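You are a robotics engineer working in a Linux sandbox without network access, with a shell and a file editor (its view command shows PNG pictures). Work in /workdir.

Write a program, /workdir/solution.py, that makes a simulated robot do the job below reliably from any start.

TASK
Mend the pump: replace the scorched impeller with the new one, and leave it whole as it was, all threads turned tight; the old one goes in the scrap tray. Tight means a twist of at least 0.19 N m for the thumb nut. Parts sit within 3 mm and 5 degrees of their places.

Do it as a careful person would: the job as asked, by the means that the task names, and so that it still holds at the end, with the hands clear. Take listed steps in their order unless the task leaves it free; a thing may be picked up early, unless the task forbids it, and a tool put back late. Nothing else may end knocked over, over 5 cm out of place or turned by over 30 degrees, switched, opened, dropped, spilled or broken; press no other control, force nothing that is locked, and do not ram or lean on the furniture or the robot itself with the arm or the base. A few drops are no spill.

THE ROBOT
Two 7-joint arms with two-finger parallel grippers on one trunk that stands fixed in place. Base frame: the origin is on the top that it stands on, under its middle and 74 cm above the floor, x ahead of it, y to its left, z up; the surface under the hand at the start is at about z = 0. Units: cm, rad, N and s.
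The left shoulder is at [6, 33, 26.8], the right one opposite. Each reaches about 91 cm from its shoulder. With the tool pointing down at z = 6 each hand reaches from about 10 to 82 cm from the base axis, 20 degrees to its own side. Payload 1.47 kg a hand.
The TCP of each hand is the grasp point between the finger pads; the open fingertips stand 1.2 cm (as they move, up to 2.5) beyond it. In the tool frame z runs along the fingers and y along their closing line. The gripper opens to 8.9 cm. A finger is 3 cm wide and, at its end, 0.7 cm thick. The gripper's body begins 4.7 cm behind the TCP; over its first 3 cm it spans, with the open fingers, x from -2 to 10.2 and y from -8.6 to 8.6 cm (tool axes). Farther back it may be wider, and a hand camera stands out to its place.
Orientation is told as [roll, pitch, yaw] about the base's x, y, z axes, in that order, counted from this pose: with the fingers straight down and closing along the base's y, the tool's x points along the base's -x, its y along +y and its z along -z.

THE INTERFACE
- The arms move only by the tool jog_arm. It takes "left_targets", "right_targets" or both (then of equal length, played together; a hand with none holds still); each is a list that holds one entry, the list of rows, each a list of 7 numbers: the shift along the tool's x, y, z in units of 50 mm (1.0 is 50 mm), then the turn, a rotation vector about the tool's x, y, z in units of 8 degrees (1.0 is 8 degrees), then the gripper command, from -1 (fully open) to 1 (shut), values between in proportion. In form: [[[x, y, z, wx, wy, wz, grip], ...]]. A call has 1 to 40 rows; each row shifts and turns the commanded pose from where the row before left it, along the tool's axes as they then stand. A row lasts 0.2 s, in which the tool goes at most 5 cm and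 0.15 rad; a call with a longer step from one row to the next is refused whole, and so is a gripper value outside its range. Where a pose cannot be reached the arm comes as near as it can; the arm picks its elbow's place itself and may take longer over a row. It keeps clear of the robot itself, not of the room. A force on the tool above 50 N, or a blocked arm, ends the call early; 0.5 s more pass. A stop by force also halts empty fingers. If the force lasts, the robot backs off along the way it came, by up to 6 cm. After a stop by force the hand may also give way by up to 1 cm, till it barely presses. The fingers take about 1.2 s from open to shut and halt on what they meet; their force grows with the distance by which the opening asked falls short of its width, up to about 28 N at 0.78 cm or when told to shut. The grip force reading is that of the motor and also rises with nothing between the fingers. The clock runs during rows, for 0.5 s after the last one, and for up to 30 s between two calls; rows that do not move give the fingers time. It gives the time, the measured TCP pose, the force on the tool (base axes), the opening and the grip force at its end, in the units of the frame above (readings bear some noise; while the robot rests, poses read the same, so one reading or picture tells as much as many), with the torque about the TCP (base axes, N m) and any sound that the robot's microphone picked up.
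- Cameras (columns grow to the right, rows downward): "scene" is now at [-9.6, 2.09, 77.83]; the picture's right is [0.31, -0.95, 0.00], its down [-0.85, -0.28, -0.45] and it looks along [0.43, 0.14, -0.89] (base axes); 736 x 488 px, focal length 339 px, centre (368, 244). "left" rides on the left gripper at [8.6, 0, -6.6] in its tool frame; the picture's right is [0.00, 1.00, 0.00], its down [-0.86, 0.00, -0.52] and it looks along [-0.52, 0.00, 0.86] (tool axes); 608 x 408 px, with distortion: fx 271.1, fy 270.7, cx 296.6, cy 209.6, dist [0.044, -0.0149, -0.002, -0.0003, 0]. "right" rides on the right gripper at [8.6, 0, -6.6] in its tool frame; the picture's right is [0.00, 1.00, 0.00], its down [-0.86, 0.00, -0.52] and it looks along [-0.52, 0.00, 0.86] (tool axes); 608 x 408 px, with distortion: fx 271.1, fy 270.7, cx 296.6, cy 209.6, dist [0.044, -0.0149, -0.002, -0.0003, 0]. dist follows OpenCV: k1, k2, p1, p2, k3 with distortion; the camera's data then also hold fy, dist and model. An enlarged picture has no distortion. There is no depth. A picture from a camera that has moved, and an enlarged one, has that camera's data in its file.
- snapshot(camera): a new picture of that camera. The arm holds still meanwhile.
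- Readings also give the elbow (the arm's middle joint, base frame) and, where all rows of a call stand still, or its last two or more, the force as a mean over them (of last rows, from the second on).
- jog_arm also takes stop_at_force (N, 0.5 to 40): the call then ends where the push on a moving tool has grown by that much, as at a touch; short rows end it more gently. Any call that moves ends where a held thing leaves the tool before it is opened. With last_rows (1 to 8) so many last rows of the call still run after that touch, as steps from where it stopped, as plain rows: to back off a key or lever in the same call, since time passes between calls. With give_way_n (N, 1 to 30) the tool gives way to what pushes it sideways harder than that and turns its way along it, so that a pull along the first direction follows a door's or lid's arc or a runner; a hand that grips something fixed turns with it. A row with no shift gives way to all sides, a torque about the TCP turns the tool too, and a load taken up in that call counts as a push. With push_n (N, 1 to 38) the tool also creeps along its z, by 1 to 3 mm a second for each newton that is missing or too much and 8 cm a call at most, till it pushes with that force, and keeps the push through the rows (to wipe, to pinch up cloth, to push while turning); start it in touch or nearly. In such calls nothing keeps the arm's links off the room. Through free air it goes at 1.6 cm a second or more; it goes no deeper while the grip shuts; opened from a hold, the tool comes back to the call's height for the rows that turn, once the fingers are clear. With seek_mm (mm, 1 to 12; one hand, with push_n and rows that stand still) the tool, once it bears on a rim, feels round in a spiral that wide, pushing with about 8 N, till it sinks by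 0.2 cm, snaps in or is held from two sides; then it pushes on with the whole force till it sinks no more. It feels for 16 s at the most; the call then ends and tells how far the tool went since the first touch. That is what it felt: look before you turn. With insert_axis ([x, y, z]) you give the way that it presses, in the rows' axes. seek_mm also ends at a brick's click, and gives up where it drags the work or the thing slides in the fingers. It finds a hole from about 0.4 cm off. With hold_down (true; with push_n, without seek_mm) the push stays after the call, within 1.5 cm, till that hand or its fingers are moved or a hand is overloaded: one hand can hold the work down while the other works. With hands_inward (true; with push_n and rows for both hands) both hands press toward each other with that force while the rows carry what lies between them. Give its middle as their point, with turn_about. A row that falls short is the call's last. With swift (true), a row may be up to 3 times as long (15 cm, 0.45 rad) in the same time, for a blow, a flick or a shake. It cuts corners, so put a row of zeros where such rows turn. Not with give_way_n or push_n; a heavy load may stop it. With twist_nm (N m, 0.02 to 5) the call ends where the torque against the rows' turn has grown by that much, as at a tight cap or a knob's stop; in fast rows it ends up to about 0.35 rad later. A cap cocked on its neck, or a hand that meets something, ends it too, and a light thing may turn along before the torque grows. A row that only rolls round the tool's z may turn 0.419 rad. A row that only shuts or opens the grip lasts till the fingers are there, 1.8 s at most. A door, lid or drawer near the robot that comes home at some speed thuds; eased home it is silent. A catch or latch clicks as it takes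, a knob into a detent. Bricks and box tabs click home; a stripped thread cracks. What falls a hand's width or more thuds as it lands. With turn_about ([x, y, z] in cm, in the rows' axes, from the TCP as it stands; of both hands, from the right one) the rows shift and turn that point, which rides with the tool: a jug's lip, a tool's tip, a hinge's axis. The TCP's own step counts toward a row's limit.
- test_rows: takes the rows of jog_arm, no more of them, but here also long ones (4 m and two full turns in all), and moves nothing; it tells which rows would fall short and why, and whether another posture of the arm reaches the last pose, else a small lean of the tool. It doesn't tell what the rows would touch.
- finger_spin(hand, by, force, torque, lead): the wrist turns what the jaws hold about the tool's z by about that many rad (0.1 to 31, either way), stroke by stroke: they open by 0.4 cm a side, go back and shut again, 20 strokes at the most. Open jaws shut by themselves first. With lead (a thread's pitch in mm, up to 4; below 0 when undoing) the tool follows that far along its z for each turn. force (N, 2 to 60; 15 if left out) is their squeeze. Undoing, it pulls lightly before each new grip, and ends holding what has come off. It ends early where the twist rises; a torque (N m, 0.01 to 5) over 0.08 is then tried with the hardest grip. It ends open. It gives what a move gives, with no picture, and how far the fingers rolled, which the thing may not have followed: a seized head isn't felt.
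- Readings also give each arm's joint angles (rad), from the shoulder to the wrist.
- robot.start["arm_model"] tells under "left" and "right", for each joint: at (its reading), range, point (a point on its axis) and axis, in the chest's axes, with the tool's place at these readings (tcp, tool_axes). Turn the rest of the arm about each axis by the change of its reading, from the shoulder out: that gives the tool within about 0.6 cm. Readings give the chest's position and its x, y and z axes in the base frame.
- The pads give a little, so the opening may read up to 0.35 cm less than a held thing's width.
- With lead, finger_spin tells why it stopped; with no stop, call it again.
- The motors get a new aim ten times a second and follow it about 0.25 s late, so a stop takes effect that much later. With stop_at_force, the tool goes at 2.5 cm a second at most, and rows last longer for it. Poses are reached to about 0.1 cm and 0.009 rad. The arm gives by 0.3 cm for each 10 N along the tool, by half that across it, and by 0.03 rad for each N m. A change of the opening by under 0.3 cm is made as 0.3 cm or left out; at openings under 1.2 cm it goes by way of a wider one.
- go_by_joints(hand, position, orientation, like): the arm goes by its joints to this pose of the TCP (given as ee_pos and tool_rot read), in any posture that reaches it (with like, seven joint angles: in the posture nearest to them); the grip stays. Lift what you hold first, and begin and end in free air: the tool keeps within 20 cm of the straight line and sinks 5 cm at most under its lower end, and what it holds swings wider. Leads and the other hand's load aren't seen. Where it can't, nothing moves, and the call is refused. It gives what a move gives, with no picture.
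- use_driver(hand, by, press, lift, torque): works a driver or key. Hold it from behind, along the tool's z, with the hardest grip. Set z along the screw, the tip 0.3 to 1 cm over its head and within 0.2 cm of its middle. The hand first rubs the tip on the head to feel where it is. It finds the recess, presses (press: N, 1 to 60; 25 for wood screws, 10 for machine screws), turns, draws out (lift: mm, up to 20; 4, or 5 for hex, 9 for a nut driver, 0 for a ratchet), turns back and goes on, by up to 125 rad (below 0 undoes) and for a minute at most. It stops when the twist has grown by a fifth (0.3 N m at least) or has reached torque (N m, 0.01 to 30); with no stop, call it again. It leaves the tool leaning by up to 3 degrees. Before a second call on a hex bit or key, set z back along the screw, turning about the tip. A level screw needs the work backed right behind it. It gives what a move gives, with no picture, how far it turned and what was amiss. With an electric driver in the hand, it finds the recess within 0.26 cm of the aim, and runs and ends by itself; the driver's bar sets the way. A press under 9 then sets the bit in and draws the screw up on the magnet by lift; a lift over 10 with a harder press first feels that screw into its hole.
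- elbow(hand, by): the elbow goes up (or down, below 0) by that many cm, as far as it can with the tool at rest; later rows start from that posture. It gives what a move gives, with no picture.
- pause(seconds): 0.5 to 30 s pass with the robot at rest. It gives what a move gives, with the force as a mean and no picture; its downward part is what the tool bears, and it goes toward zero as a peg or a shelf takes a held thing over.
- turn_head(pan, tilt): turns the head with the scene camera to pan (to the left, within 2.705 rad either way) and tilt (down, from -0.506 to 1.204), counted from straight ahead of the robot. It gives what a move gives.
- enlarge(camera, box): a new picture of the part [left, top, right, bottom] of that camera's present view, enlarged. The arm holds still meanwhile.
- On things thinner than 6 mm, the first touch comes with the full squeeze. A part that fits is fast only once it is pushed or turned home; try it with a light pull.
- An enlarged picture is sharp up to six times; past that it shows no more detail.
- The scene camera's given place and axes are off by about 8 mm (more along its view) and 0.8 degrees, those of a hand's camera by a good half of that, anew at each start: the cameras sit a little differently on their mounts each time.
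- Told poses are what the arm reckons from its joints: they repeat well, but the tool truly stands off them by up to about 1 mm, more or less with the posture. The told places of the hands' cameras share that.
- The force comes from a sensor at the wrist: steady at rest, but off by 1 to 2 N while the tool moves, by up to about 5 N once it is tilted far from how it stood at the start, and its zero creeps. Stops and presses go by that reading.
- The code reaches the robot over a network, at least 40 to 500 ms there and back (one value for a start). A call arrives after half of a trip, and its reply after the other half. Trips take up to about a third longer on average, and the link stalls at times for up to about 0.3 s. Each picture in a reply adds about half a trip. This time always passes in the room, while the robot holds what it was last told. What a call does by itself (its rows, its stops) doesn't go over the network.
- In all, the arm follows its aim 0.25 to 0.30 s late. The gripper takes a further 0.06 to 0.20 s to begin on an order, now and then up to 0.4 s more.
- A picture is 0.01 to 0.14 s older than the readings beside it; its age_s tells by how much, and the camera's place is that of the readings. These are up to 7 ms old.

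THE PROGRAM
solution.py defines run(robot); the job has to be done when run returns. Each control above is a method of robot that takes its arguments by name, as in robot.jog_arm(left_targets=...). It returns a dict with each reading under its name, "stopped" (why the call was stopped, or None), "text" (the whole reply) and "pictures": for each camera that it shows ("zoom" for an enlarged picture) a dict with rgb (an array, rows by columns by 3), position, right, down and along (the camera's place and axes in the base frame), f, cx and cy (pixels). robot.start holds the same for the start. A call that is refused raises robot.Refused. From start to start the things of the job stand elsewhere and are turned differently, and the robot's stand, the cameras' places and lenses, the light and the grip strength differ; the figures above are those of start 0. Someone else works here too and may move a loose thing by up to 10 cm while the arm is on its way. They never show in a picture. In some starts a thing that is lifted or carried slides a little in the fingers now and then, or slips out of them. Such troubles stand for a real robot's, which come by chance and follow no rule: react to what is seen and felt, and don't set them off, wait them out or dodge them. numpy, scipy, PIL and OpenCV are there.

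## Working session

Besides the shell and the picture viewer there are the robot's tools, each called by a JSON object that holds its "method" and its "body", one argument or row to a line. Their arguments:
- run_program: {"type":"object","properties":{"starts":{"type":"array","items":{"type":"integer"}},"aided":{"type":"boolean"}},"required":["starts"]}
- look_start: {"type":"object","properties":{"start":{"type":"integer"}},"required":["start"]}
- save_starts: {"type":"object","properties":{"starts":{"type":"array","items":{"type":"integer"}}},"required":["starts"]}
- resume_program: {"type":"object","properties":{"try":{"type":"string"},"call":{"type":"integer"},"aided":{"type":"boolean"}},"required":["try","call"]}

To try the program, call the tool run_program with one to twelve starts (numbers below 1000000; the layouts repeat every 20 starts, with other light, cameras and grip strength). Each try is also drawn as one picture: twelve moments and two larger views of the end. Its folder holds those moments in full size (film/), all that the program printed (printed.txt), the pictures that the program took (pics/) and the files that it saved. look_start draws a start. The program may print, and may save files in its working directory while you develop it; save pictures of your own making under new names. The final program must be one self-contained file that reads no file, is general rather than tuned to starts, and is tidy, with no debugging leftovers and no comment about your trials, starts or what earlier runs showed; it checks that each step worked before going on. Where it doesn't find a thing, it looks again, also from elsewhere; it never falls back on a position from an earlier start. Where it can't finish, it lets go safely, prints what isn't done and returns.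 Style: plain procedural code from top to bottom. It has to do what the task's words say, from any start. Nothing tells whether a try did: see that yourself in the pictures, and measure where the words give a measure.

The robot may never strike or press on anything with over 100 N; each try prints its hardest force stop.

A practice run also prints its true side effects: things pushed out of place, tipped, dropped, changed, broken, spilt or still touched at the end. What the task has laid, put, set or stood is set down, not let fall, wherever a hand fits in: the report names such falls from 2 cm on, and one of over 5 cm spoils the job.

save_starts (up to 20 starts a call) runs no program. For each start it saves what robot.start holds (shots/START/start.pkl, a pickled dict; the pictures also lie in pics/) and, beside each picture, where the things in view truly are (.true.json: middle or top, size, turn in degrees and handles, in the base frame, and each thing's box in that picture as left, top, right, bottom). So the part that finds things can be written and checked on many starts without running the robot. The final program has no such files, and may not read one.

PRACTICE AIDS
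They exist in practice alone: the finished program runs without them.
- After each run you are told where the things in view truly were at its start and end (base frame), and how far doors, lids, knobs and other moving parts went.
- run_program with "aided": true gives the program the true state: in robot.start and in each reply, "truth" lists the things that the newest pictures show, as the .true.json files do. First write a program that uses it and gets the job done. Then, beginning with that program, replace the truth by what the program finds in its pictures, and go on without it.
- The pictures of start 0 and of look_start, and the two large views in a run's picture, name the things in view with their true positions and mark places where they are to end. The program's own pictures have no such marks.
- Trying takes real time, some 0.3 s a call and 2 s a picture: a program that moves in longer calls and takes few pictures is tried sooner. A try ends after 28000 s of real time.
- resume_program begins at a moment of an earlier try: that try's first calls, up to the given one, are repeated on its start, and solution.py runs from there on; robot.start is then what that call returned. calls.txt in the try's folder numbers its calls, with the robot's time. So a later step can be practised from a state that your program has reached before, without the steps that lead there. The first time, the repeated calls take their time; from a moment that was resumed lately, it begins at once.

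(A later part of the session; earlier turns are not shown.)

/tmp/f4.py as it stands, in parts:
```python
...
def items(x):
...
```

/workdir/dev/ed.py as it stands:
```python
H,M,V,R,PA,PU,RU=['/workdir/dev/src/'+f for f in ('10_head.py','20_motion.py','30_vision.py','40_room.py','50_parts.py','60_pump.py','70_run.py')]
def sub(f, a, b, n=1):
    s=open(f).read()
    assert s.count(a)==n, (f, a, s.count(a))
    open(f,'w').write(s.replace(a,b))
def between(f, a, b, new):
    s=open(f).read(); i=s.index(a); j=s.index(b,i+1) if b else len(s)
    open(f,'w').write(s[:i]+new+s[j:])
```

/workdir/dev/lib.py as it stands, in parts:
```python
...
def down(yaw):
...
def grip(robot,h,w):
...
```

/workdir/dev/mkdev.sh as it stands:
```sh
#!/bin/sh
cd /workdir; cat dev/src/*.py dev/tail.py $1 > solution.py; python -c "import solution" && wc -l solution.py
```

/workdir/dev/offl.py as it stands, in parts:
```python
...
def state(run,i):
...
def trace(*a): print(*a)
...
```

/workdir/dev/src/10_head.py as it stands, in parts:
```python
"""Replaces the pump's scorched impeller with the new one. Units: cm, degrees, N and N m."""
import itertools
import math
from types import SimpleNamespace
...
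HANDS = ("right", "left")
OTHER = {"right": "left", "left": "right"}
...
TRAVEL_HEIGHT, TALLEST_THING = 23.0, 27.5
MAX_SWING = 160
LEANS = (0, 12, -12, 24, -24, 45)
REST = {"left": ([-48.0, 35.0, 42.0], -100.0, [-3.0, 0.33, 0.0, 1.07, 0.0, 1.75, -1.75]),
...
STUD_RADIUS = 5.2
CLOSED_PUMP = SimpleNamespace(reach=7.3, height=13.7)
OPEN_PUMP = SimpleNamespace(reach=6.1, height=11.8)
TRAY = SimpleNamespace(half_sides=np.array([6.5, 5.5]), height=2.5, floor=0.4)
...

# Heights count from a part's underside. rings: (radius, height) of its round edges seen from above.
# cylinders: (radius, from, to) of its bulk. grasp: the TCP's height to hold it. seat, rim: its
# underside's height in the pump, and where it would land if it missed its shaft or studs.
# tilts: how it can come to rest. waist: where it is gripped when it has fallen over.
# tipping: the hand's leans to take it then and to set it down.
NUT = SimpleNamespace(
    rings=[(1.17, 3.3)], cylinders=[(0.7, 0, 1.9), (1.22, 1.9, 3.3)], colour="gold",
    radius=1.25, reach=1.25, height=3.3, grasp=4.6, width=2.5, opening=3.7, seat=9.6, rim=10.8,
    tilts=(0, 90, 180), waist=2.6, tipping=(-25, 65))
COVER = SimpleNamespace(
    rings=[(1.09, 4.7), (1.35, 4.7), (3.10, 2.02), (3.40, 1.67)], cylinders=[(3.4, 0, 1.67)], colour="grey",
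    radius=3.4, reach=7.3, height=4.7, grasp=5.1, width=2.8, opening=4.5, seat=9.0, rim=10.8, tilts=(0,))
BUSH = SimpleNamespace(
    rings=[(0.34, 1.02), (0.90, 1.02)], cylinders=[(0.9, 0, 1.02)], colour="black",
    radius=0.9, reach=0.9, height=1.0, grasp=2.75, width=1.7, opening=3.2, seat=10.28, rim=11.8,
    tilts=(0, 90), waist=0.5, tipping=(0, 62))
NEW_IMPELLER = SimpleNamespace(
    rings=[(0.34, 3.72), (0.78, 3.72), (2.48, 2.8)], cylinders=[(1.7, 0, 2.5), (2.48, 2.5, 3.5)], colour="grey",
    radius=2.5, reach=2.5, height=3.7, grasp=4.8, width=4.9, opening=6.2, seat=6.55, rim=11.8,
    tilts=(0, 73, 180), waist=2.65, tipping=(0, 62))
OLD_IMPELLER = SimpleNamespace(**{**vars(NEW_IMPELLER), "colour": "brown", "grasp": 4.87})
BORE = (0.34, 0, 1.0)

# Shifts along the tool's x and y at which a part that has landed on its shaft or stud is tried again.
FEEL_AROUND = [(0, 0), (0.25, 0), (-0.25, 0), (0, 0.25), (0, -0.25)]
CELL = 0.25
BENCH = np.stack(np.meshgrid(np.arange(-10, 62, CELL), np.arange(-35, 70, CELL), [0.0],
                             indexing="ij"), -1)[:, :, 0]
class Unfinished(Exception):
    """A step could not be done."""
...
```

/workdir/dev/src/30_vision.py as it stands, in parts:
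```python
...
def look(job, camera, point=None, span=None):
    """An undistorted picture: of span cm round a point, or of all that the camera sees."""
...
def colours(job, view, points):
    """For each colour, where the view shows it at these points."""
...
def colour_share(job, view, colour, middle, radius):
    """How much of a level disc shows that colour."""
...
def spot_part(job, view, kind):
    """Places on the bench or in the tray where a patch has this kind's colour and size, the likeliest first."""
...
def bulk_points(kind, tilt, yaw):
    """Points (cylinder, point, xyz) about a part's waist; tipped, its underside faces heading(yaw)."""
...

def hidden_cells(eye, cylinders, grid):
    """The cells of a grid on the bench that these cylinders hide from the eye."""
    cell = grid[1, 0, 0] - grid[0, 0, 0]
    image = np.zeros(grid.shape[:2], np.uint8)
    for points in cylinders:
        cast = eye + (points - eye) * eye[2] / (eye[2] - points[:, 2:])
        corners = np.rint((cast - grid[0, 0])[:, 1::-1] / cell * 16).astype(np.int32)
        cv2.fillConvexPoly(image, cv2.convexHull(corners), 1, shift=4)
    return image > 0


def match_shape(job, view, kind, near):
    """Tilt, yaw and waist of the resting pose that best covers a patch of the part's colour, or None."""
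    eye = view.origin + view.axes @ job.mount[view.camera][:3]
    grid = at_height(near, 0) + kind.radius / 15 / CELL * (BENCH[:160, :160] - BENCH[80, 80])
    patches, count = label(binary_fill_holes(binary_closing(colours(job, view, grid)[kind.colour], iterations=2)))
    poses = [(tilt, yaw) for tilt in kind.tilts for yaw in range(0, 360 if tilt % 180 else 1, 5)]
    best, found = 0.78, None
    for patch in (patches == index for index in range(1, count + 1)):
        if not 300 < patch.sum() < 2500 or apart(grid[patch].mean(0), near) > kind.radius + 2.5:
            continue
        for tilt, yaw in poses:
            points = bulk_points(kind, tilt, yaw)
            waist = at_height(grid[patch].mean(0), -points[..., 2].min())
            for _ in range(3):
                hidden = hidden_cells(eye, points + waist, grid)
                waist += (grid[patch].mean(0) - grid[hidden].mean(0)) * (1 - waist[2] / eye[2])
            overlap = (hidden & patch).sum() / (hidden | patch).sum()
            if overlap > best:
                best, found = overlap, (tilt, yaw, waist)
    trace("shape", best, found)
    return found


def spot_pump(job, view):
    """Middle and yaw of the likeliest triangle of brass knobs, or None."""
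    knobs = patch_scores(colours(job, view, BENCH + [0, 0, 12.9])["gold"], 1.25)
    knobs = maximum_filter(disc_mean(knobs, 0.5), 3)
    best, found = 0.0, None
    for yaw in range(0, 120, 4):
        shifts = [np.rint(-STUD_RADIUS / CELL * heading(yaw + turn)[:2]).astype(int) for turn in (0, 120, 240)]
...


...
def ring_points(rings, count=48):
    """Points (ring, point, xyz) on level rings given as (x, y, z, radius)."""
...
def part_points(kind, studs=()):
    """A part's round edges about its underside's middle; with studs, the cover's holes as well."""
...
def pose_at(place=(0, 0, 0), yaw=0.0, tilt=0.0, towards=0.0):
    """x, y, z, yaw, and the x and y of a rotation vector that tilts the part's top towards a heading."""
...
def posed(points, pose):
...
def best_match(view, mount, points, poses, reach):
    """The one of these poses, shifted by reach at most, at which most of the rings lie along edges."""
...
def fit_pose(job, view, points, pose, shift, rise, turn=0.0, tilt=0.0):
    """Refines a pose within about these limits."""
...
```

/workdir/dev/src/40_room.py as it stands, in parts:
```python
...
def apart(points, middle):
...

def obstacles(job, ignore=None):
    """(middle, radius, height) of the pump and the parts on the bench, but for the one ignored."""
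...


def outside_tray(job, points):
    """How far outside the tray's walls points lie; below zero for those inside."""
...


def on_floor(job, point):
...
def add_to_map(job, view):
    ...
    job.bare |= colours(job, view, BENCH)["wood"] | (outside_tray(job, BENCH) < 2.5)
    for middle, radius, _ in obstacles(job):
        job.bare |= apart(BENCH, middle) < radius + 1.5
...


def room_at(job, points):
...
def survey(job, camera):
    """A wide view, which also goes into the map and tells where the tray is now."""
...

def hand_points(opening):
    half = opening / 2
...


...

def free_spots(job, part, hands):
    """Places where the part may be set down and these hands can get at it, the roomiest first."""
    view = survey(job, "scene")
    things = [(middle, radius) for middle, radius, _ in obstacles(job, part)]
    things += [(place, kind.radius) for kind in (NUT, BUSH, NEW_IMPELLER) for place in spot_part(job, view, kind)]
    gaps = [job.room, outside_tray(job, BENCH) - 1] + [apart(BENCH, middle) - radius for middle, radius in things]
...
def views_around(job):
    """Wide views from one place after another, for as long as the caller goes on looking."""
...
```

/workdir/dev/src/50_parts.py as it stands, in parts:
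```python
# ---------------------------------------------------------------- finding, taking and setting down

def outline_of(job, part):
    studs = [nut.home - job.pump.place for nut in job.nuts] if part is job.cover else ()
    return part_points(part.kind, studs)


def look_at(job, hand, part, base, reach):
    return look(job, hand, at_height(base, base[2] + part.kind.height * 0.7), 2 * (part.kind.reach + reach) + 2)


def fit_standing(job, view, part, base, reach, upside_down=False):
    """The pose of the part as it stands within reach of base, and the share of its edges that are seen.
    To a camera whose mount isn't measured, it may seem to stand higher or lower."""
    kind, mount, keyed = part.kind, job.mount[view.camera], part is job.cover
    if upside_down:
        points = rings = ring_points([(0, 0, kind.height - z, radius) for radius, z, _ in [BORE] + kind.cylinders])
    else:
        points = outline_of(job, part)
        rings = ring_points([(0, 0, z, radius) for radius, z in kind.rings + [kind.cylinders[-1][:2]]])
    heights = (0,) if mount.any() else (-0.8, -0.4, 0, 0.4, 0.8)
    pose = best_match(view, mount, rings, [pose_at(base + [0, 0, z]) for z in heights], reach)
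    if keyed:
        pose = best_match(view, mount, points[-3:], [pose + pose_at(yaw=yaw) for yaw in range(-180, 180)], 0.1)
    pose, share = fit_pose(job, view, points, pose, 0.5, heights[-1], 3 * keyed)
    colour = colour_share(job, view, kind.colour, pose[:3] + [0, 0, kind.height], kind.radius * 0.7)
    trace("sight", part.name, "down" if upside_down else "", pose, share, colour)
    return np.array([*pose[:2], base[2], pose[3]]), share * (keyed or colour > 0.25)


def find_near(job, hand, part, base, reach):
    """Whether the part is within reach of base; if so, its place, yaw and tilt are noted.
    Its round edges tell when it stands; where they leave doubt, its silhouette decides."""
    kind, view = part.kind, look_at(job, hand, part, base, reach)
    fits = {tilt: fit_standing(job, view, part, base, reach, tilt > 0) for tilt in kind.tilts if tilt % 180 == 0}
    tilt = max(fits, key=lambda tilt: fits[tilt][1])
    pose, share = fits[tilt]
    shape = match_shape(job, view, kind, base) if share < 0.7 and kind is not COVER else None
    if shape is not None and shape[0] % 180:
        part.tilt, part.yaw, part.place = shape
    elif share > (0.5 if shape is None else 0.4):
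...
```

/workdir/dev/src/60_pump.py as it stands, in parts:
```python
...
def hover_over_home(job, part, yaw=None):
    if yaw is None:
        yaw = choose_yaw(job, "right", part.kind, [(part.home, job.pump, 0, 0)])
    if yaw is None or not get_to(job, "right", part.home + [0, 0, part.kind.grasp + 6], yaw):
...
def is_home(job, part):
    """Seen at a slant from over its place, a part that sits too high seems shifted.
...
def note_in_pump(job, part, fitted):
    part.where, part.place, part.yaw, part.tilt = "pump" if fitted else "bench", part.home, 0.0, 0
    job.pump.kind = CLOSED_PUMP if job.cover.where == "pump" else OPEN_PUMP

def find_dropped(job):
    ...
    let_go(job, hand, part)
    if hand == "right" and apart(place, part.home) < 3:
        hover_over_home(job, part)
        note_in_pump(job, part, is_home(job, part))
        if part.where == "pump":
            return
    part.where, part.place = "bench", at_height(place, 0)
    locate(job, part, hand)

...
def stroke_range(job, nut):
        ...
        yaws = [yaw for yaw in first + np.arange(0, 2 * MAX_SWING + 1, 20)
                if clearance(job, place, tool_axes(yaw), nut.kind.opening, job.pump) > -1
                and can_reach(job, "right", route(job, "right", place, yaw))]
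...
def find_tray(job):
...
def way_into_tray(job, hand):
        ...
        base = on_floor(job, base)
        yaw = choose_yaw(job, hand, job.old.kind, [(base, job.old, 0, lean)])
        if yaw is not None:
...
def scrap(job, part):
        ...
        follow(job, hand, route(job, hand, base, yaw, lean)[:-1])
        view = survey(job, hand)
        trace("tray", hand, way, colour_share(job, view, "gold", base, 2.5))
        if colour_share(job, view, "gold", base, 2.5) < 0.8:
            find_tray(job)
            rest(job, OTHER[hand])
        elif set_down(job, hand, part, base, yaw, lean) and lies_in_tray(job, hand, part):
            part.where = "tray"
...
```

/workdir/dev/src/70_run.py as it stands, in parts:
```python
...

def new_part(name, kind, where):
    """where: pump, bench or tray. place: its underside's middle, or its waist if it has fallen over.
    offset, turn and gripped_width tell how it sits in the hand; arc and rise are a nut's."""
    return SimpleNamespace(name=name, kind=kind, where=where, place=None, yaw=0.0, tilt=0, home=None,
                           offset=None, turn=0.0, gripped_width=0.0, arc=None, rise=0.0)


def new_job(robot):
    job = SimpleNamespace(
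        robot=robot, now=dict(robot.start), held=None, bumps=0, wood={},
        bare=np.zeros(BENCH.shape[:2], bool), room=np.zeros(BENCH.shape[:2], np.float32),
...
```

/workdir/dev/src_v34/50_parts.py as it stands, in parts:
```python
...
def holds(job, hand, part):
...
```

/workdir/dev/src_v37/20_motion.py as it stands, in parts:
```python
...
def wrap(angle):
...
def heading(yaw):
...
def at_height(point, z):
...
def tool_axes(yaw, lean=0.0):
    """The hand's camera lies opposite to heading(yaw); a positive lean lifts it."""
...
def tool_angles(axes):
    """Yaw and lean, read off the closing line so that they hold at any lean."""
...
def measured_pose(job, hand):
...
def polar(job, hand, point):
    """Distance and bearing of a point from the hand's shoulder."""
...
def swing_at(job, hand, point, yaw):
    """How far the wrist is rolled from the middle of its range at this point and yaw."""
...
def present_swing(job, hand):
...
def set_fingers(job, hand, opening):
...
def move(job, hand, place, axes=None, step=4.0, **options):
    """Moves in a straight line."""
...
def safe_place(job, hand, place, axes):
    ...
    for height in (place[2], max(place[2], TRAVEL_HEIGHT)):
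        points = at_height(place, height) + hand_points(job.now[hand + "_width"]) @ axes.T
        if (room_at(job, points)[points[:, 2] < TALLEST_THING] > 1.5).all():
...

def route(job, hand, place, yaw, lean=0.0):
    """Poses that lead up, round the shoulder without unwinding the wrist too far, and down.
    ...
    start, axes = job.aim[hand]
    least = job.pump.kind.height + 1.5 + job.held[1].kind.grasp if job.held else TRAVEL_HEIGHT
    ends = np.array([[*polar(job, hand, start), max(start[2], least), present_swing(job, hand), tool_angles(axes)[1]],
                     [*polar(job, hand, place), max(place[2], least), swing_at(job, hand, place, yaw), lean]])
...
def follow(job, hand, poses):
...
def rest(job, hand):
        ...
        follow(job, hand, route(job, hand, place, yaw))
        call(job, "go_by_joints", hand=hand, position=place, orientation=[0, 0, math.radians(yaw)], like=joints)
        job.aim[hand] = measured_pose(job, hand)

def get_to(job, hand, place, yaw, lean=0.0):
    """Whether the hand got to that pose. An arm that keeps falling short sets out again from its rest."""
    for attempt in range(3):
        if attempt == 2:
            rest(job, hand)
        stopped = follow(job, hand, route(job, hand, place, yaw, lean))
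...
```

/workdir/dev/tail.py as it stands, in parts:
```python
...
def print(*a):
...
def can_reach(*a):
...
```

View /tmp/a.png

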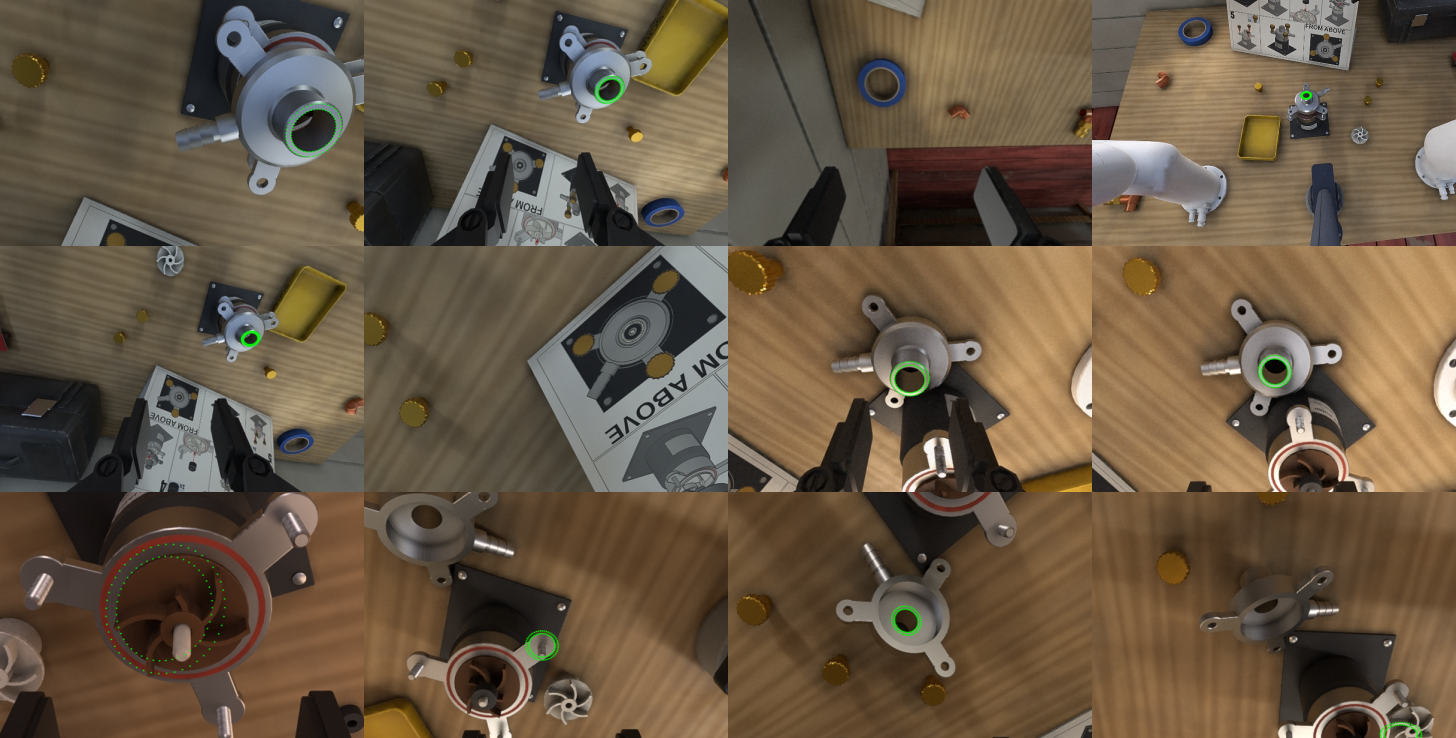

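```bash
cd /workdir/dev; cat > /tmp/e.py <<'E'
from ed import *
sub(H,"LEANS = (0, 12, -12, 24, -24, 45)","LEANS = (0, 12, -12, 24, -24, 36, 48)")
sub(H,"CLOSED_PUMP = SimpleNamespace(reach=7.3, height=13.7)\nOPEN_PUMP = SimpleNamespace(reach=6.1, height=11.8)",
 "CLOSED_PUMP = SimpleNamespace(reach=7.3, height=13.7, top=11.0)\nOPEN_PUMP = SimpleNamespace(reach=6.1, height=11.8, top=10.1)")
between(H,"# Heights count","OLD_IMPELLER =",'''# Heights count from a part's underside. rings: (radius, height) of its round edges seen from above.
# cylinders: (radius, from, to) of its bulk. grasp: the TCP's height to hold it. seat, rim: its
# underside's height in the pump, and where it would land if it missed its shaft or studs.
# tilts: how it can come to rest. waist: where it is gripped when it has fallen over. hang: how far it
# then reaches under the grip. tipping: the hand's leans to take it then, and to set it down upright.
NUT = SimpleNamespace(
    rings=[(1.17, 3.3)], cylinders=[(0.7, 0, 1.9), (1.22, 1.9, 3.3)], colour="gold",
    radius=1.25, reach=1.25, height=3.3, grasp=4.6, width=2.5, opening=3.7, seat=9.6, rim=10.8,
    tilts=(0, 90, 180), waist=2.6, hang=3.0, tipping=(-25, 65))
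COVER = SimpleNamespace(
    rings=[(1.09, 4.7), (1.35, 4.7), (3.10, 2.02), (3.40, 1.67)], cylinders=[(1.35, 2, 4.7), (3.4, 0, 2)],
    colour="grey", radius=3.4, reach=7.3, height=4.7, grasp=5.1, width=2.8, opening=4.5, seat=9.0, rim=10.8,
    tilts=(0,), waist=0.3, hang=12.5, tipping=(-35, 55))
BUSH = SimpleNamespace(
    rings=[(0.34, 1.02), (0.90, 1.02)], cylinders=[(0.9, 0, 1.02)], colour="black",
    radius=0.9, reach=0.9, height=1.0, grasp=2.75, width=1.7, opening=3.2, seat=10.28, rim=11.8,
    tilts=(0, 90), waist=0.5, hang=0.9, tipping=(0, 62))
NEW_IMPELLER = SimpleNamespace(
    rings=[(0.34, 3.72), (0.78, 3.72), (2.48, 2.8)], cylinders=[(1.7, 0, 2.5), (2.48, 2.5, 3.5)], colour="grey",
    radius=2.5, reach=2.5, height=3.7, grasp=4.8, width=4.9, opening=6.2, seat=6.55, rim=11.8,
    tilts=(0, 73, 180), waist=2.65, hang=3.4, tipping=(0, 62))
''')
sub(H,"BORE = (0.34, 0, 1.0)\n","BORE = (0.34, 0, 1.0)\nCOVER_RIM, COVER_EAR = (3.42, 2.8), (0.93, 0.38)\n")

# motion
sub(M,"    least = job.pump.kind.height + 1.5 + job.held[1].kind.grasp if job.held else TRAVEL_HEIGHT\n",
'''    least = job.pump.kind.height + 1.5 + under_hand(job.held[1]) if job.held else TRAVEL_HEIGHT
''')
sub(M,"def route(",'''def under_hand(part):
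    return part.kind.hang + 1.5 if part.tilt else part.kind.grasp + 2 * part.askew


def route(''')
sub(M,'''        call(job, "go_by_joints", hand=hand, position=place, orientation=[0, 0, math.radians(yaw)], like=joints)
''','''        with contextlib.suppress(job.robot.Refused):
            call(job, "go_by_joints", hand=hand, position=place, orientation=[0, 0, math.radians(yaw)], like=joints)
''')
sub(H,"import itertools\n","import contextlib\nimport itertools\n")
sub(M,'''An arm that keeps falling short sets out again from its rest."""''','''An arm that keeps falling short sets out again from its rest,
    unless it would carry a part off the bench."""''')
sub(M,"        if attempt == 2:\n",'''        if attempt == 2 and (hand == "right" or job.held is None):\n''')

# vision
between(V,"def hidden_cells","def spot_pump",'''def hidden_cells(eye, cylinders, grid):
    """The cells of a level grid that these cylinders hide from the eye."""
    cell = grid[1, 0, 0] - grid[0, 0, 0]
    image = np.zeros(grid.shape[:2], np.uint8)
    for points in cylinders:
        cast = eye + (points - eye) * (eye[2] - grid[0, 0, 2]) / (eye[2] - points[:, 2:])
        corners = np.rint((cast - grid[0, 0])[:, 1::-1] / cell * 16).astype(np.int32)
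        cv2.fillConvexPoly(image, cv2.convexHull(corners), 1, shift=4)
    return image > 0


def resting(place, yaw=0.0, tilt=0, waist=(0, 0, 0), cant=(0, 0, 0), askew=False):
    """How a part rests. place: the floor under its middle. askew: it stands, but not on level ground.
    One that has fallen over is gripped at place + waist by a hand turned by cant, a rotation vector."""
    return dict(place=np.array(place, float), yaw=yaw, tilt=tilt, waist=np.array(waist, float),
                cant=np.array(cant, float), askew=askew)


def match_shape(job, view, part, near, reach):
    """The way of resting that best covers a patch of the part's colour, or None. Other nuts are left out."""
    kind, eye = part.kind, view.origin + view.axes @ job.mount[view.camera][:3]
    grid = near + kind.radius / 15 / CELL * (BENCH[:160, :160] - BENCH[80, 80])
    others = [points + nut.place + [0, 0, NUT.waist] for nut in job.nuts if nut is not part and kind is NUT
              for points in bulk_points(NUT, 0, 0) * 1.1]
    free = ~hidden_cells(eye, others, grid)
    mask = binary_fill_holes(binary_closing(colours(job, view, grid)[kind.colour], iterations=2))
    patches, count = label(binary_opening(mask & free, iterations=2))
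    poses = [(tilt, yaw) for tilt in kind.tilts for yaw in range(0, 360 if tilt % 180 else 1, 5)]
    best, found = 0.78, None
    for patch in (patches == index for index in range(1, count + 1)):
        if not 300 < patch.sum() < 2500 or apart(grid[patch].mean(0), near) > kind.radius + reach:
            continue
        for tilt, yaw in poses:
            points = bulk_points(kind, tilt, yaw)
            place, waist = grid[patch].mean(0), [0, 0, -points[..., 2].min()]
            for _ in range(3):
                hidden = hidden_cells(eye, points + place + waist, grid) & free
                shift = grid[patch].mean(0) - grid[hidden if hidden.any() else patch].mean(0)
                place = place + shift * (1 - waist[2] / (eye[2] - near[2]))
            overlap = (hidden & patch).sum() / (hidden | patch).sum()
            if overlap > best:
                best, found = overlap, resting(place, yaw, tilt, waist)
    trace("shape", best, found and (found["tilt"], found["yaw"], found["place"]))
    return found


''')
s=open(V).read()
open(V,'w').write(s+'''def stud_offsets(job):
    return np.array([at_height(nut.home - job.pump.place, 0) for nut in job.nuts])


def match_raised_cover(job, view, near, reach):
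    """How the cover rests when it stands on something near this place, told by its inlet's mouth; or None."""
    mouth, fits = ring_points([(0, 0, 0, radius) for radius, _ in COVER.rings[:2]]), []
    for tilt, towards in [(0, 0)] + [(22, towards) for towards in range(0, 360, 60)]:
        poses = [pose_at(near + [0, 0, z], 0, tilt, towards) for z in np.arange(3.5, 7.1, 0.7)]
        pose = fit_pose(job, view, mouth, best_match(view, job.mount[view.camera], mouth, poses, reach), 0.5, 1, 0, 15)[0]
        fits.append(fit_pose(job, view, mouth, pose, 0.5, 1, 0, 15))
    pose, share = max(fits, key=lambda fit: fit[1])
    trace("raised cover", pose, share)
    place = posed(np.array([0, 0, -1.1]), pose) - [0, 0, COVER.height - 1.1]
    return resting(place, askew=True) if share > 0.7 and np.hypot(*pose[4:]) < 40 and place[2] > -0.5 else None


def match_overturned_cover(job, view, near, reach):
    """How the cover rests when it lies upside down near this place, or None. Its highest ear is its waist."""
    mount, studs, fits = job.mount[view.camera], stud_offsets(job), []
    rim = ring_points([(0, 0, 0, radius) for radius in COVER_RIM])
    ears = ring_points([(*stud, radius) for stud in studs for radius in COVER_EAR])
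    for tilt, towards in [*itertools.product((132, 146), range(0, 360, 20)), *itertools.product([170], range(0, 360, 90))]:
        pose = best_match(view, mount, rim, [pose_at(near + [0, 0, 4.4], 0, tilt, towards)], reach)
        pose = fit_pose(job, view, rim, pose, 0.5, 0.5, 0, 10)[0]
        pose = best_match(view, mount, ears, [pose + pose_at(yaw=yaw) for yaw in range(0, 360, 3)], 0.2)
        for _ in range(2):
            pose, share = fit_pose(job, view, np.concatenate([rim, ears]), pose, 0.5, 0.5, 3, 5)
        fits.append((pose, share))
    pose, share = max(fits, key=lambda fit: fit[1])
    trace("overturned cover", pose, share)
    if share < 0.7:
        return None
    stud = max(studs, key=lambda stud: posed(stud, pose)[2])
    across = posed(np.cross(stud, [0, 0, 1]), pose) - pose[:3]
    yaw = math.degrees(math.atan2(-across[0], across[1]))
    if heading(yaw) @ (posed(stud, pose) - pose[:3]) > 0:
        yaw, across = yaw + 180, -across
    place = at_height(pose, near[2])
    return resting(place, yaw, round(np.hypot(*pose[4:])) % 180 or 179, posed(1.1 * stud + [0, 0, COVER.waist], pose) - place,
                   math.asin(across[2] / STUD_RADIUS) * heading(yaw))


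''')

# room
between(R,"def hand_points","def free_spots",'''def cover_arms(job):
    """Where the cover's ears and outlet lie, told from its middle; the outlet is in the widest gap."""
    studs = stud_offsets(job)
    between = min((one + other for one, other in itertools.combinations(studs, 2)), key=np.linalg.norm)
    outlet = [radius * between / np.linalg.norm(between) for radius in (4.2, 5.4, 6.6)]
    return np.array([*studs, *0.8 * studs, *outlet])


def solids(job, ignore):
    """(middle, radius, bottom, top) of upright cylinders that make up the pump and the parts.
    With the pump, the parts in it are ignored as well."""
    found, arms = [], cover_arms(job)
    if ignore is not job.pump:
        found += [(job.pump.place, 3.5, 0, COVER.seat), (job.pump.place, 0.3, 0, OPEN_PUMP.height)]
        found += [(job.pump.place + arm, 0.95, COVER.seat - 0.8, COVER.rim) for arm in arms[:6]]
    for part in job.parts:
        if part is ignore or part.place is None or (part.where == "pump" and ignore is job.pump):
            continue
        z = part.place[2]
        if part.tilt:
            found.append((part.place, part.kind.reach + 0.8, z, z + part.waist[2] + part.kind.radius))
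            continue
        found += [(part.place, radius, z + low, z + high) for radius, low, high in part.kind.cylinders]
        if part is job.cover:
            found += [(arm, 0.95, z, z + 1.6) for arm in posed(arms, pose_at(part.place, part.yaw))]
    return found


@functools.cache
def hand_points(opening):
    """Points on the fingers, the gripper's body and the wrist, in the tool's axes."""
    half = opening / 2
    # z, half the width along x, and from where to where it spans along y
    sections = np.array([(-28, 3.5, 0, 3.5), (-14, 3.5, 0, 3.5), (-9, 4, 0, 5), (-7, 3, 0, 8.6), (-4.7, 2, 0, 8.6),
                         (-4.6, 2, half, 8.6), (-0.5, 1.7, half, half + 2.3), (2.5, 1.5, half, half + 0.8)])
    points = [(x, y, z) for x in (6, 10.2) for y in (-3, 0, 3) for z in (-4.7, -9)]
    for z in [*range(-28, -9, 3), -9, -7, *np.linspace(-4.7, 2.5, 8)]:
        wide, inner, outer = (np.interp(z, sections[:, 0], column) for column in sections.T[1:])
        points += [(x, y * side, z) for x in (-wide, 0, wide) for y in np.linspace(inner, outer, 4) for side in (1, -1)]
    return np.array(points)


def clearance(job, place, axes, opening, ignore):
    """The least gap between the things around and the hand, on its way down and along its fingers
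    to this pose. The map counts shadows as things, so the hand may reach a little into those."""
    way = [place - back * axes[:, 2] + [0, 0, up] for back, up in ((0, 0), (3, 0), (6, 0), (6, 3), (6, 6), (6, 9))]
    points = np.concatenate([point + hand_points(opening) @ axes.T for point in way])
    z = points[:, 2]
    walls = outside_tray(job, points) * np.sign(outside_tray(job, place)) - 0.7
    gaps = [room_at(job, points)[z < TALLEST_THING] + 2, np.maximum(walls, z - TRAY.height)]
    gaps += [np.max([apart(points, middle) - radius, bottom - z, z - top], 0)
             for middle, radius, bottom, top in solids(job, ignore)]
    return np.concatenate(gaps).min()


def tip_depth(axes):
    """How far the shut fingers' lowest corner lies under the TCP."""
    return 1.5 * abs(axes[2, 0]) - 2.5 * axes[2, 2]


def opening_for(hand, part):
    """Wider where the part's place is known less well."""
    return part.kind.opening + 1.6 * bool(part.tilt or part.askew or hand == "left")


def grasp_pose(part, base, yaw, lean):
    """The TCP's place and axes to hold a part that rests on base, with the fingertips clear of the floor.
    The pads bear 1.5 cm beyond the TCP. A fallen part is held deeper, and the bush at their edge."""
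    axes = Rotation.from_rotvec(part.cant).as_matrix() @ tool_axes(yaw, lean)
    if part.tilt:
        place = base + part.waist + axes @ [0.7 * (part.kind is BUSH), 0, -0.8]
    else:
        place = base + [0, 0, part.kind.grasp - 1.5] - 1.5 * axes[:, 2]
    too_low = max(base[2] + tip_depth(axes) + 0.25 - place[2], 0)
    return place + too_low * (axes[:, 2] / axes[2, 2] if part.tilt and lean < 50 else np.array([0, 0, 1])), axes


def station_gap(job, hand, part, base, ignore, yaw, lean):
    """The hand's clearance when it holds a part on base; endless below zero if the arm can't do that.
    A strong lean must not straighten the wrist, and the strongest ones have to go sideways."""
    distance, swing = polar(job, hand, base)[0], abs(swing_at(job, hand, base, yaw))
    least, most = (74, 106) if lean > 50 else (74 * (lean > 30 and distance < 48), MAX_SWING)
    if not least <= swing <= most or distance > 73 + abs(lean) / 3:
        return -math.inf
    return clearance(job, *grasp_pose(part, base, yaw, lean), opening_for(hand, part), ignore)


def choose_yaw(job, hand, part, stations, least_gap=0.1, yaws=None):
    """A yaw at which the hand has room and reach to hold the part at every station, or None.
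    A station is (base, thing to ignore, turn added to the yaw, lean)."""
    first = stations[0][0]
    options = []
    for yaw in polar(job, hand, first)[1] + np.arange(30, 331, 15) if yaws is None else yaws:
        gap = min(station_gap(job, hand, part, base, ignore, yaw + turn, lean) for base, ignore, turn, lean in stations)
        if gap > least_gap:
            options.append((min(gap, 4) - abs(swing_at(job, hand, first, yaw) - present_swing(job, hand)) / 400, yaw))
    for _, yaw in sorted(options, reverse=True):
        routes = (route(job, hand, grasp_pose(part, base, yaw + turn, lean)[0], yaw + turn, lean)
                  for base, _, turn, lean in stations)
        if all(can_reach(job, hand, poses) for poses in routes):
            return yaw
    return None


''')
sub(H,"import itertools\n","import functools\nimport itertools\n")
sub(M,'hand_points(job.now[hand + "_width"])','hand_points(round(job.now[hand + "_width"]))')
between(R,"def obstacles","def outside_tray",'''def footprints(job, ignore=None):
    """(middle, radius) of the pump and the parts on the bench, but for the one ignored."""
    things = [job.pump] + [part for part in job.parts if part.where == "bench"]
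    return [(thing.place, thing.kind.reach) for thing in things if thing is not ignore and thing.place is not None]


''')
sub(R,"for middle, radius, _ in obstacles(job):","for middle, radius in footprints(job):")
sub(R,'''    things = [(middle, radius) for middle, radius, _ in obstacles(job, part)]
''','''    things = footprints(job, part)
''')

# parts
open(PA,'w').write('''# ---------------------------------------------------------------- finding, taking and setting down

def outline_of(job, part):
    return part_points(part.kind, stud_offsets(job) if part is job.cover else ())


def look_at(job, hand, part, base, reach):
    return look(job, hand, base + [0, 0, part.kind.height * 0.7], 2 * (part.kind.reach + reach) + 2)


def fit_standing(job, view, part, base, reach, upside_down=False):
    """The pose of the part as it stands within reach of base, and the share of its edges that are seen.
    To a camera whose mount isn't measured, it may seem to stand higher or lower."""
    kind, mount, keyed = part.kind, job.mount[view.camera], part is job.cover
    if upside_down:
        points = rings = ring_points([(0, 0, kind.height - z, radius) for radius, z, _ in [BORE] + kind.cylinders])
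    else:
        points = outline_of(job, part)
        rings = ring_points([(0, 0, z, radius) for radius, z in kind.rings + [kind.cylinders[-1][:2]]])
    heights = (0,) if mount.any() else (-0.8, -0.4, 0, 0.4, 0.8)
    pose = best_match(view, mount, rings, [pose_at(base + [0, 0, z]) for z in heights], reach)
    if keyed:
        pose = best_match(view, mount, points[-3:], [pose + pose_at(yaw=yaw) for yaw in range(-180, 180)], 0.1)
    pose, share = fit_pose(job, view, points, pose, 0.5, heights[-1], 3 * keyed)
    colour = colour_share(job, view, kind.colour, pose[:3] + [0, 0, kind.height], kind.radius * 0.7)
    trace("sight", part.name, "down" if upside_down else "", pose[:4], share, colour)
    return pose_at(at_height(pose, base[2]), pose[3]), share * (keyed or colour > 0.25)


def find_near(job, hand, part, base, reach):
    """Whether the part is within reach of base; if so, it is noted how it rests there.
    Its round edges tell when it stands; where they leave doubt, other ways to rest are tried."""
    kind, view = part.kind, look_at(job, hand, part, base, reach)
    fits = {tilt: fit_standing(job, view, part, base, reach, tilt > 0) for tilt in kind.tilts if tilt % 180 == 0}
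    tilt = max(fits, key=lambda tilt: fits[tilt][1])
    pose, share = fits[tilt]
    found = resting(pose[:3], pose[3], tilt, [0, 0, kind.height - kind.waist], askew=base[2] > 1)
    if kind is COVER and share < 0.5:
        found = match_overturned_cover(job, view, base, reach + 2) if base[2] < 1 else None
        found = found or match_raised_cover(job, view, base, reach + 2)
    elif kind is not COVER and share < 0.7:
        shape = match_shape(job, view, part, base, reach)
        if shape is not None and shape["tilt"] % 180:
            found = shape
        elif share < (0.64 if shape is None else 0.4):
            found = None
    vars(part).update(found or {})
    return found is not None


def likely_places(job, part):
    """Where the part was last; then where views from ever farther off show something like it,
    and the pump's top."""
    last = job.pump.place if part.place is None else part.place
    if part.place is not None:
        yield last
    alike = [other for other in job.parts if other is not part and other.where == "bench"
             and other.kind.colour == part.kind.colour and other.place is not None]
    nearby = (survey(job, hand) for hand in HANDS if apart(job.aim[hand][0], last) < 15)
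    for view in itertools.chain(nearby, views_around(job)):
        places = [on_floor(job, place) for place in spot_part(job, view, part.kind)
                  if apart(place, job.pump.place) > 4 and apart(place, last) < 45
                  and all(apart(place, other.place) > other.kind.radius for other in alike)]
        yield from sorted(places, key=lambda place: apart(place, last) > 15)[:3]
        if apart(last, job.pump.place) < 20:
            yield at_height(job.pump.place, job.pump.kind.top)


def hover(job, point, wanted):
    """Brings the wanted hand, or else the other one, high over a point. Gives that hand, or None.
    It stays nearer the pump where it would come close to something unknown or to the bench's far end."""
    inwards = (job.pump.place - point) / max(apart(point, job.pump.place), 14)
    for shift, hand in itertools.product((0, 7, 14), (wanted, OTHER[wanted])):
        place = at_height(point + shift * inwards, 0)
        distance, bearing = polar(job, hand, place)
        if not 20 < distance < 72 or room_at(job, place[None])[0] < 3 or place[0] > BENCH[job.bare][:, 0].max() - 12:
            continue
        rest(job, OTHER[hand])
        swing = present_swing(job, hand)
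        for swing in (np.clip(swing, -150, 150), math.copysign(150, swing)):
            poses = route(job, hand, place, swing + bearing - 180)[:-1]
            if can_reach(job, hand, poses):
                break
        follow(job, hand, poses)
        if hand not in job.wood:
            survey(job, hand)
        if apart(job.aim[hand][0], place) < 6:
            return hand
    return None


def locate(job, part, wanted):
    """Finds a loose part from above and notes how it rests."""
    for guess in likely_places(job, part):
        hand = hover(job, guess, wanted)
        if hand and find_near(job, hand, part, guess, 3.8 if guess[2] > 5 else 2.5):
            return
    raise Unfinished(f"the {part.name} was not found")


def ways_to_take(part):
    """Leans, each with the yaws that suit the part (None: any), the best first."""
    if part.tilt % 180 == 0:
        return [(lean, None) for lean in ((part.kind.tipping[0],) if part.tilt else ()) + LEANS]
    turns = [(0, 180)] if part.kind is COVER else [(0, 180), (90, -90), range(15, 360, 30)]
    return [(part.kind.tipping[0], [part.yaw])] + [(lean, np.add(part.yaw, some)) for lean in LEANS for some in turns]


def approach(job, part, wanted):
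    """Brings a hand close to a loose part, if possible the wanted one, upright.
    Gives that hand with its yaw and lean, or None."""
    for hand, (lean, yaws) in itertools.product((wanted, OTHER[wanted]), ways_to_take(part)):
        if polar(job, hand, part.place)[0] > 80:
            continue
        rest(job, OTHER[hand])
        if lean:
            rest(job, hand)
        job.opening[hand] = opening_for(hand, part)
        stations = [(part.place, part, 0, lean)]
        if part is job.cover and hand == "right" and not (lean or part.tilt or part.askew):
            stations.append((part.home, job.pump, -part.yaw, 0))
        yaw = choose_yaw(job, hand, part, stations, yaws=yaws)
        if yaw is None:
            continue
        place, axes = grasp_pose(part, part.place, yaw, lean)
        if get_to(job, hand, place - 6 * axes[:, 2], yaw, lean):
            trace("approach", hand, yaw, lean, part.tilt, station_gap(job, hand, part, part.place, part, yaw, lean))
            if hand not in job.wood:
                survey(job, hand)
            return hand, yaw, lean
    return None


def close_on(job, hand, part):
    """Goes in along the fingers and grips the part; notes how it sits in the hand."""
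    yaw, lean = tool_angles(job.aim[hand][1])
    place, axes = grasp_pose(part, part.place, yaw, lean)
    move(job, hand, place - 6 * axes[:, 2], axes)
    stopped = move(job, hand, place, step=1, stop_at_force=5)
    if stopped:
        move(job, hand, job.aim[hand][0] - 0.25 * axes[:, 2])
    near = not stopped or (part.where == "bench" and np.linalg.norm(job.aim[hand][0] - place) < 1)
    width = set_fingers(job, hand, 0) if near else 0
    trace("grip", part.name, stopped and np.linalg.norm(job.aim[hand][0] - place), width)
    if not (0.7 if part.tilt else part.kind.width - 0.6) < width < part.kind.width + 1.4:
        let_go(job, hand, part)
        return False
    place, axes = measured_pose(job, hand)
    part.offset = axes.T @ (part.place + part.waist * bool(part.tilt) - place) * [1, 0, 1]
    part.turn, part.gripped_width = wrap(part.yaw - yaw), width
    job.held = hand, part
    return True


def let_go(job, hand, part):
    """Opens the fingers and draws them back clear of the part."""
    job.held = None
    set_fingers(job, hand, opening_for(hand, part))
    place, axes = job.aim[hand]
    move(job, hand, place - 6 * axes[:, 2], step=2)


def draw_out(job, hand, part, yaw, lean):
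    """Draws the held part back the way the hand came, and out from under the pump's lugs."""
    place, axes = job.aim[hand]
    place = place - 6 * axes[:, 2]
    move(job, hand, place, step=1.5)
    distance = apart(part.place, job.pump.place)
    if part.place[2] < 5:
        overlap = max(job.pump.kind.reach + part.kind.reach - distance, 0)
        place = place + at_height(part.place - job.pump.place, 0) * overlap / distance
    move(job, hand, place, tool_axes(yaw, lean), step=1.5)
    part.cant = np.zeros(3)


def make_room(job, part):
    """Moves away the taller parts that stand close by this one."""
    crowd = [other for other in job.parts
             if other.where == "bench" and other.place is not None and other.kind.height > part.kind.height
             and apart(other.place, part.place) < other.kind.reach + part.kind.reach + 3]
    if not crowd:
        raise Unfinished(f"no hand can get at the {part.name}")
    for other in crowd:
        take_from_bench(job, other, "right")
        set_aside(job, "right", other, ["right"])


def stand_up(job, hand, part, lean):
    """Tips the held part towards upright by leaning the hand over, and sets it down. If the hand
    couldn't take it the right way for that, it lays the part on a free spot where it can."""
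    first, last = part.kind.tipping
    turn = part.turn if part.tilt % 180 else 0
    if abs(turn) < 14 and lean == first:
        set_aside(job, hand, part, [hand], [(0, last)])
    else:
        set_aside(job, hand, part, {hand, "right"}, [(0, lean), (turn, first)])


def take_from_bench(job, part, wanted):
    """Ends with the part in the wanted hand, held upright; one that rests awkwardly is moved first."""
    for _ in range(10):
        locate(job, part, wanted)
        way, tilt = approach(job, part, wanted), part.tilt
        if way is None:
            make_room(job, part)
            continue
        hand, yaw, lean = way
        if not (tilt or part.askew) and (not find_near(job, hand, part, part.place, 1.5) or part.tilt):
            continue
        if close_on(job, hand, part):
            draw_out(job, hand, part, yaw, lean)
            if tilt:
                stand_up(job, hand, part, lean)
            elif hand != wanted or lean or part.askew:
                set_aside(job, hand, part, {hand, wanted}, [(0, lean)])
            else:
                return
    raise Unfinished(f"the {part.name} could not be picked up")


def lay_over(job, hand, yaw):
    """Lowers the cover's held ear in an arc round its far edge, which bears on the bench;
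    the ear turns between the pads."""
    start, axes = job.aim[hand]
    first = math.asin(min(start[2] / COVER.hang, 1))
    for angle in np.linspace(first, math.asin((tip_depth(axes) + 0.3) / COVER.hang), 8)[1:]:
        place = start + COVER.hang * (math.cos(angle) - math.cos(first)) * heading(yaw)
        stopped = move(job, hand, at_height(place, COVER.hang * math.sin(angle)), step=0.5, stop_at_force=15)
        trace("lay over", job.aim[hand][0], job.now[hand + "_wrist_force"], stopped)
        if stopped:
            return


def set_down(job, hand, part, base, yaw, lean):
    """Lowers the held part till it touches, and lets go. False if it met something on the way."""
    axes = tool_axes(yaw, lean)
    place = base + [0, 0, part.kind.hang if part.tilt else 0] - axes @ part.offset
    above = place + [0, 0, 1.3 + 2 * part.askew]
    if not get_to(job, hand, above + [0, 0, 4.7], yaw, lean) or move(job, hand, above, step=1, stop_at_force=5):
        return False
    lowest = base[2] + tip_depth(axes) if part.tilt else place[2] - 0.6
    move(job, hand, at_height(place, lowest), step=0.1, stop_at_force=2)
    trace("set down", part.name, job.aim[hand][0][2] - place[2], job.aim[hand][0][2] - tip_depth(axes))
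    if part is job.cover and part.tilt and lean == COVER.tipping[1]:
        lay_over(job, hand, yaw)
    part.where, part.place = "bench", base
    let_go(job, hand, part)
    return True


def set_aside(job, hand, part, hands, holds=((0, 0),)):
    """Sets the held part on a free spot that these hands can reach, and sees that it is there.
    holds: the turn and lean of the hand that sets it down, then of one that is to take it again."""
    spots, lean = free_spots(job, part, hands), holds[0][1]
    for least_gap, spot in itertools.product((2.0, 0.5), spots):
        yaw = choose_yaw(job, hand, part, [(spot, part, *hold) for hold in holds], least_gap)
        if yaw is not None and set_down(job, hand, part, spot, yaw, lean):
            if lean > 30:
                rest(job, hand)
            if not part.tilt and (lean > 30 or not find_near(job, hand, part, spot, 1.2)):
                locate(job, part, hand)
            return
    raise Unfinished(f"there is no room to set the {part.name} down")


''')

# pump
sub(PU,'choose_yaw(job, "right", part.kind,','choose_yaw(job, "right", part,',2)
sub(PU,"choose_yaw(job, hand, job.old.kind,","choose_yaw(job, hand, job.old,")
sub(PU,'''    part.where, part.place, part.yaw, part.tilt = "pump" if fitted else "bench", part.home, 0.0, 0
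''','''    vars(part).update(resting(part.home), where="pump" if fitted else "bench")
''')
sub(PU,'''    if hand == "right" and apart(place, part.home) < 3:
        hover_over_home(job, part)
        note_in_pump(job, part, is_home(job, part))
        if part.where == "pump":
            return
    part.where, part.place = "bench", at_height(place, 0)
''','''    vars(part).update(resting(on_floor(job, place)), where="bench")
    if hand == "right" and apart(place, part.home) < 10 and hover(job, part.home, hand) == hand and is_home(job, part):
        note_in_pump(job, part, True)
        return
    job.pump.kind = CLOSED_PUMP if job.cover.where == "pump" else OPEN_PUMP
''')
sub(PU,"nut.kind.opening, job.pump) > -1","nut.kind.opening, job.pump) > 0.5")
sub(PU,'''        view = survey(job, hand)
        trace("tray", hand, way, colour_share(job, view, "gold", base, 2.5))
        if colour_share(job, view, "gold", base, 2.5) < 0.8:
            find_tray(job)
            rest(job, OTHER[hand])
''','''        expected, view = job.tray.place, survey(job, hand)
        trace("tray", hand, way, job.tray.place, colour_share(job, view, "gold", base, 2.5))
        if apart(job.tray.place, expected) > 1.5:
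            continue
        if colour_share(job, view, "gold", base, 2.5) < 0.8:
            set_aside(job, hand, part, HANDS)
            find_tray(job)
''')
between(RU,"def new_part","def new_job",'''def new_part(name, kind, where):
    """where: pump, tray, or bench for one that is loose. home: its place in the pump.
    offset, turn and gripped_width tell how it sits in the hand; arc and rise are a nut's."""
    part = SimpleNamespace(name=name, kind=kind, where=where, home=None, offset=None, turn=0.0,
                           gripped_width=0.0, arc=None, rise=0.0, **resting((0, 0, 0)))
    part.place = None
    return part


''')
E
PYTHONPATH=. python /tmp/e.py; grep -n "grasp_place\|obstacles(" src/*.py; ./mkdev.sh
cat > /tmp/t.py <<'E'
exec(open('/workdir/dev/offl.py').read())
def fix(job):
    for part in job.parts:
        part.kind = next(k for k in (NUT, COVER, BUSH, NEW_IMPELLER, OLD_IMPELLER) if k.colour == part.kind.colour and k.seat == part.kind.seat)
        for k, v in vars(new_part('', NUT, '')).items():
            if not hasattr(part, k): setattr(part, k, v)
    job.pump.kind = CLOSED_PUMP if job.cover.where == 'pump' else OPEN_PUMP
    return job
if __name__=='__main__':
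  for step,pn in ((1,0),(5,4),(4,3),(7,6)):
    job=fix(state('038_start402',step)); part=job.parts[pn]; job.tray.place=None
    for p in job.parts:
        if p.where=='bench': p.place=None
    part.where='bench'; job.pump.kind = CLOSED_PUMP if job.cover.where == 'pump' else OPEN_PUMP
    for tilt in part.kind.tilts[:2]:
      for r in (3.6+part.kind.radius,5+part.kind.radius,7+part.kind.radius):
        out=[]; t=time.time()
        for a in range(0,360,24):
            vars(part).update(resting(job.pump.place+r*heading(a),np.random.rand()*360,tilt,(0,0,part.kind.radius)))
            res='--'
            for hand,(lean,yaws) in itertools.product(HANDS,ways_to_take(part)):
                ys=polar(job,hand,part.place)[1]+np.arange(30,331,15) if yaws is None else yaws
                if any(station_gap(job,hand,part,part.place,part,y,lean)>0.1 for y in ys): res=f'{hand[0]}{lean}'; break
            out.append(res)
        print(part.name[:10],tilt,r,' '.join(out),round(time.time()-t))
E
python /tmp/t.py
```

```text
1603 solution.py
first thum 0 4.85 l36 l36 l24 l24 -- -- -- l-12 l24 l36 l36 -- -- -- -- 12
first thum 0 6.25 r-24 r-12 r-12 r-12 r-12 r-24 r-12 r-12 r-12 r-12 r24 r-24 r-24 r-24 r24 3
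first thum 0 8.25 r-12 r0 r0 r0 r0 r0 r0 r0 r0 r-12 r-12 r-12 r-12 r-12 r-12 1
first thum 90 4.85 -- -- r-25 r-24 r-24 r48 r-24 r-24 r-24 l48 l48 l48 r-24 r48 -- 5
first thum 90 6.25 r-24 r-24 r-24 r-12 r-12 r-24 r-24 r-12 r-24 r-24 r-24 r-24 r-12 r-12 r-24 2
first thum 90 8.25 r-25 r-25 r-25 r-25 r-12 r-25 r0 r0 r-25 r-12 r24 r-25 r0 r-25 r-12 1
thrust bus 0 4.5 -- -- -- -- -- -- -- -- -- -- -- -- -- l-24 -- 5
thrust bus 0 5.9 r24 r-12 r-12 r-12 r24 r24 r-12 r-12 r-12 r24 r24 r-12 r-12 r-12 r-12 1
thrust bus 0 7.9 r-12 r0 r0 r0 r0 r-12 r0 r0 r0 r-12 r-12 r0 r0 r0 r0 0
thrust bus 90 4.5 r-24 r-24 r-12 r-12 r-24 r-24 r-24 r-12 r-24 r-24 l-24 r-24 r-12 r-12 r-24 1
thrust bus 90 5.9 r-24 r-12 r-12 r-12 r-12 r24 r-12 r0 r-12 r-12 r24 r0 r0 r-12 r-12 1
thrust bus 90 7.9 r-12 r0 r0 r0 r0 r0 r0 r0 r0 r0 r0 r0 r0 r0 r0 0
cover 0 7.0 r12 r0 r0 r0 r0 r12 r0 r0 r0 r0 r12 r0 r0 r0 r0 0
cover 0 8.4 r0 r0 r0 r0 r0 r0 r0 r0 r0 r0 r0 r0 r0 r0 r0 0
cover 0 10.4 r0 r0 r0 r0 r0 r0 r0 r0 r0 r0 r0 r0 r0 r0 r0 0
new impell 0 6.1 r24 r0 r-12 r-12 r0 r24 r12 r0 r12 r0 r24 r12 r0 r0 r0 1
new impell 0 7.5 r0 r0 r0 r0 r0 r0 r0 r0 r0 r0 r0 r0 r0 r0 r0 0
new impell 0 9.5 r0 r0 r0 r0 r0 r0 r0 r0 r0 r0 r0 r0 r0 r0 r0 0
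new impell 73 6.1 r24 r0 r-12 r-12 r0 r24 r12 r-12 r12 r0 r24 r0 r-12 r12 r0 1
new impell 73 7.5 r0 r0 r0 r12 r0 r0 r0 r0 r0 r0 r0 r12 r0 r0 r12 0
new impell 73 9.5 r0 r0 r0 r0 r0 r0 r0 r0 r0 r0 r12 r0 r0 r0 r0 0
```

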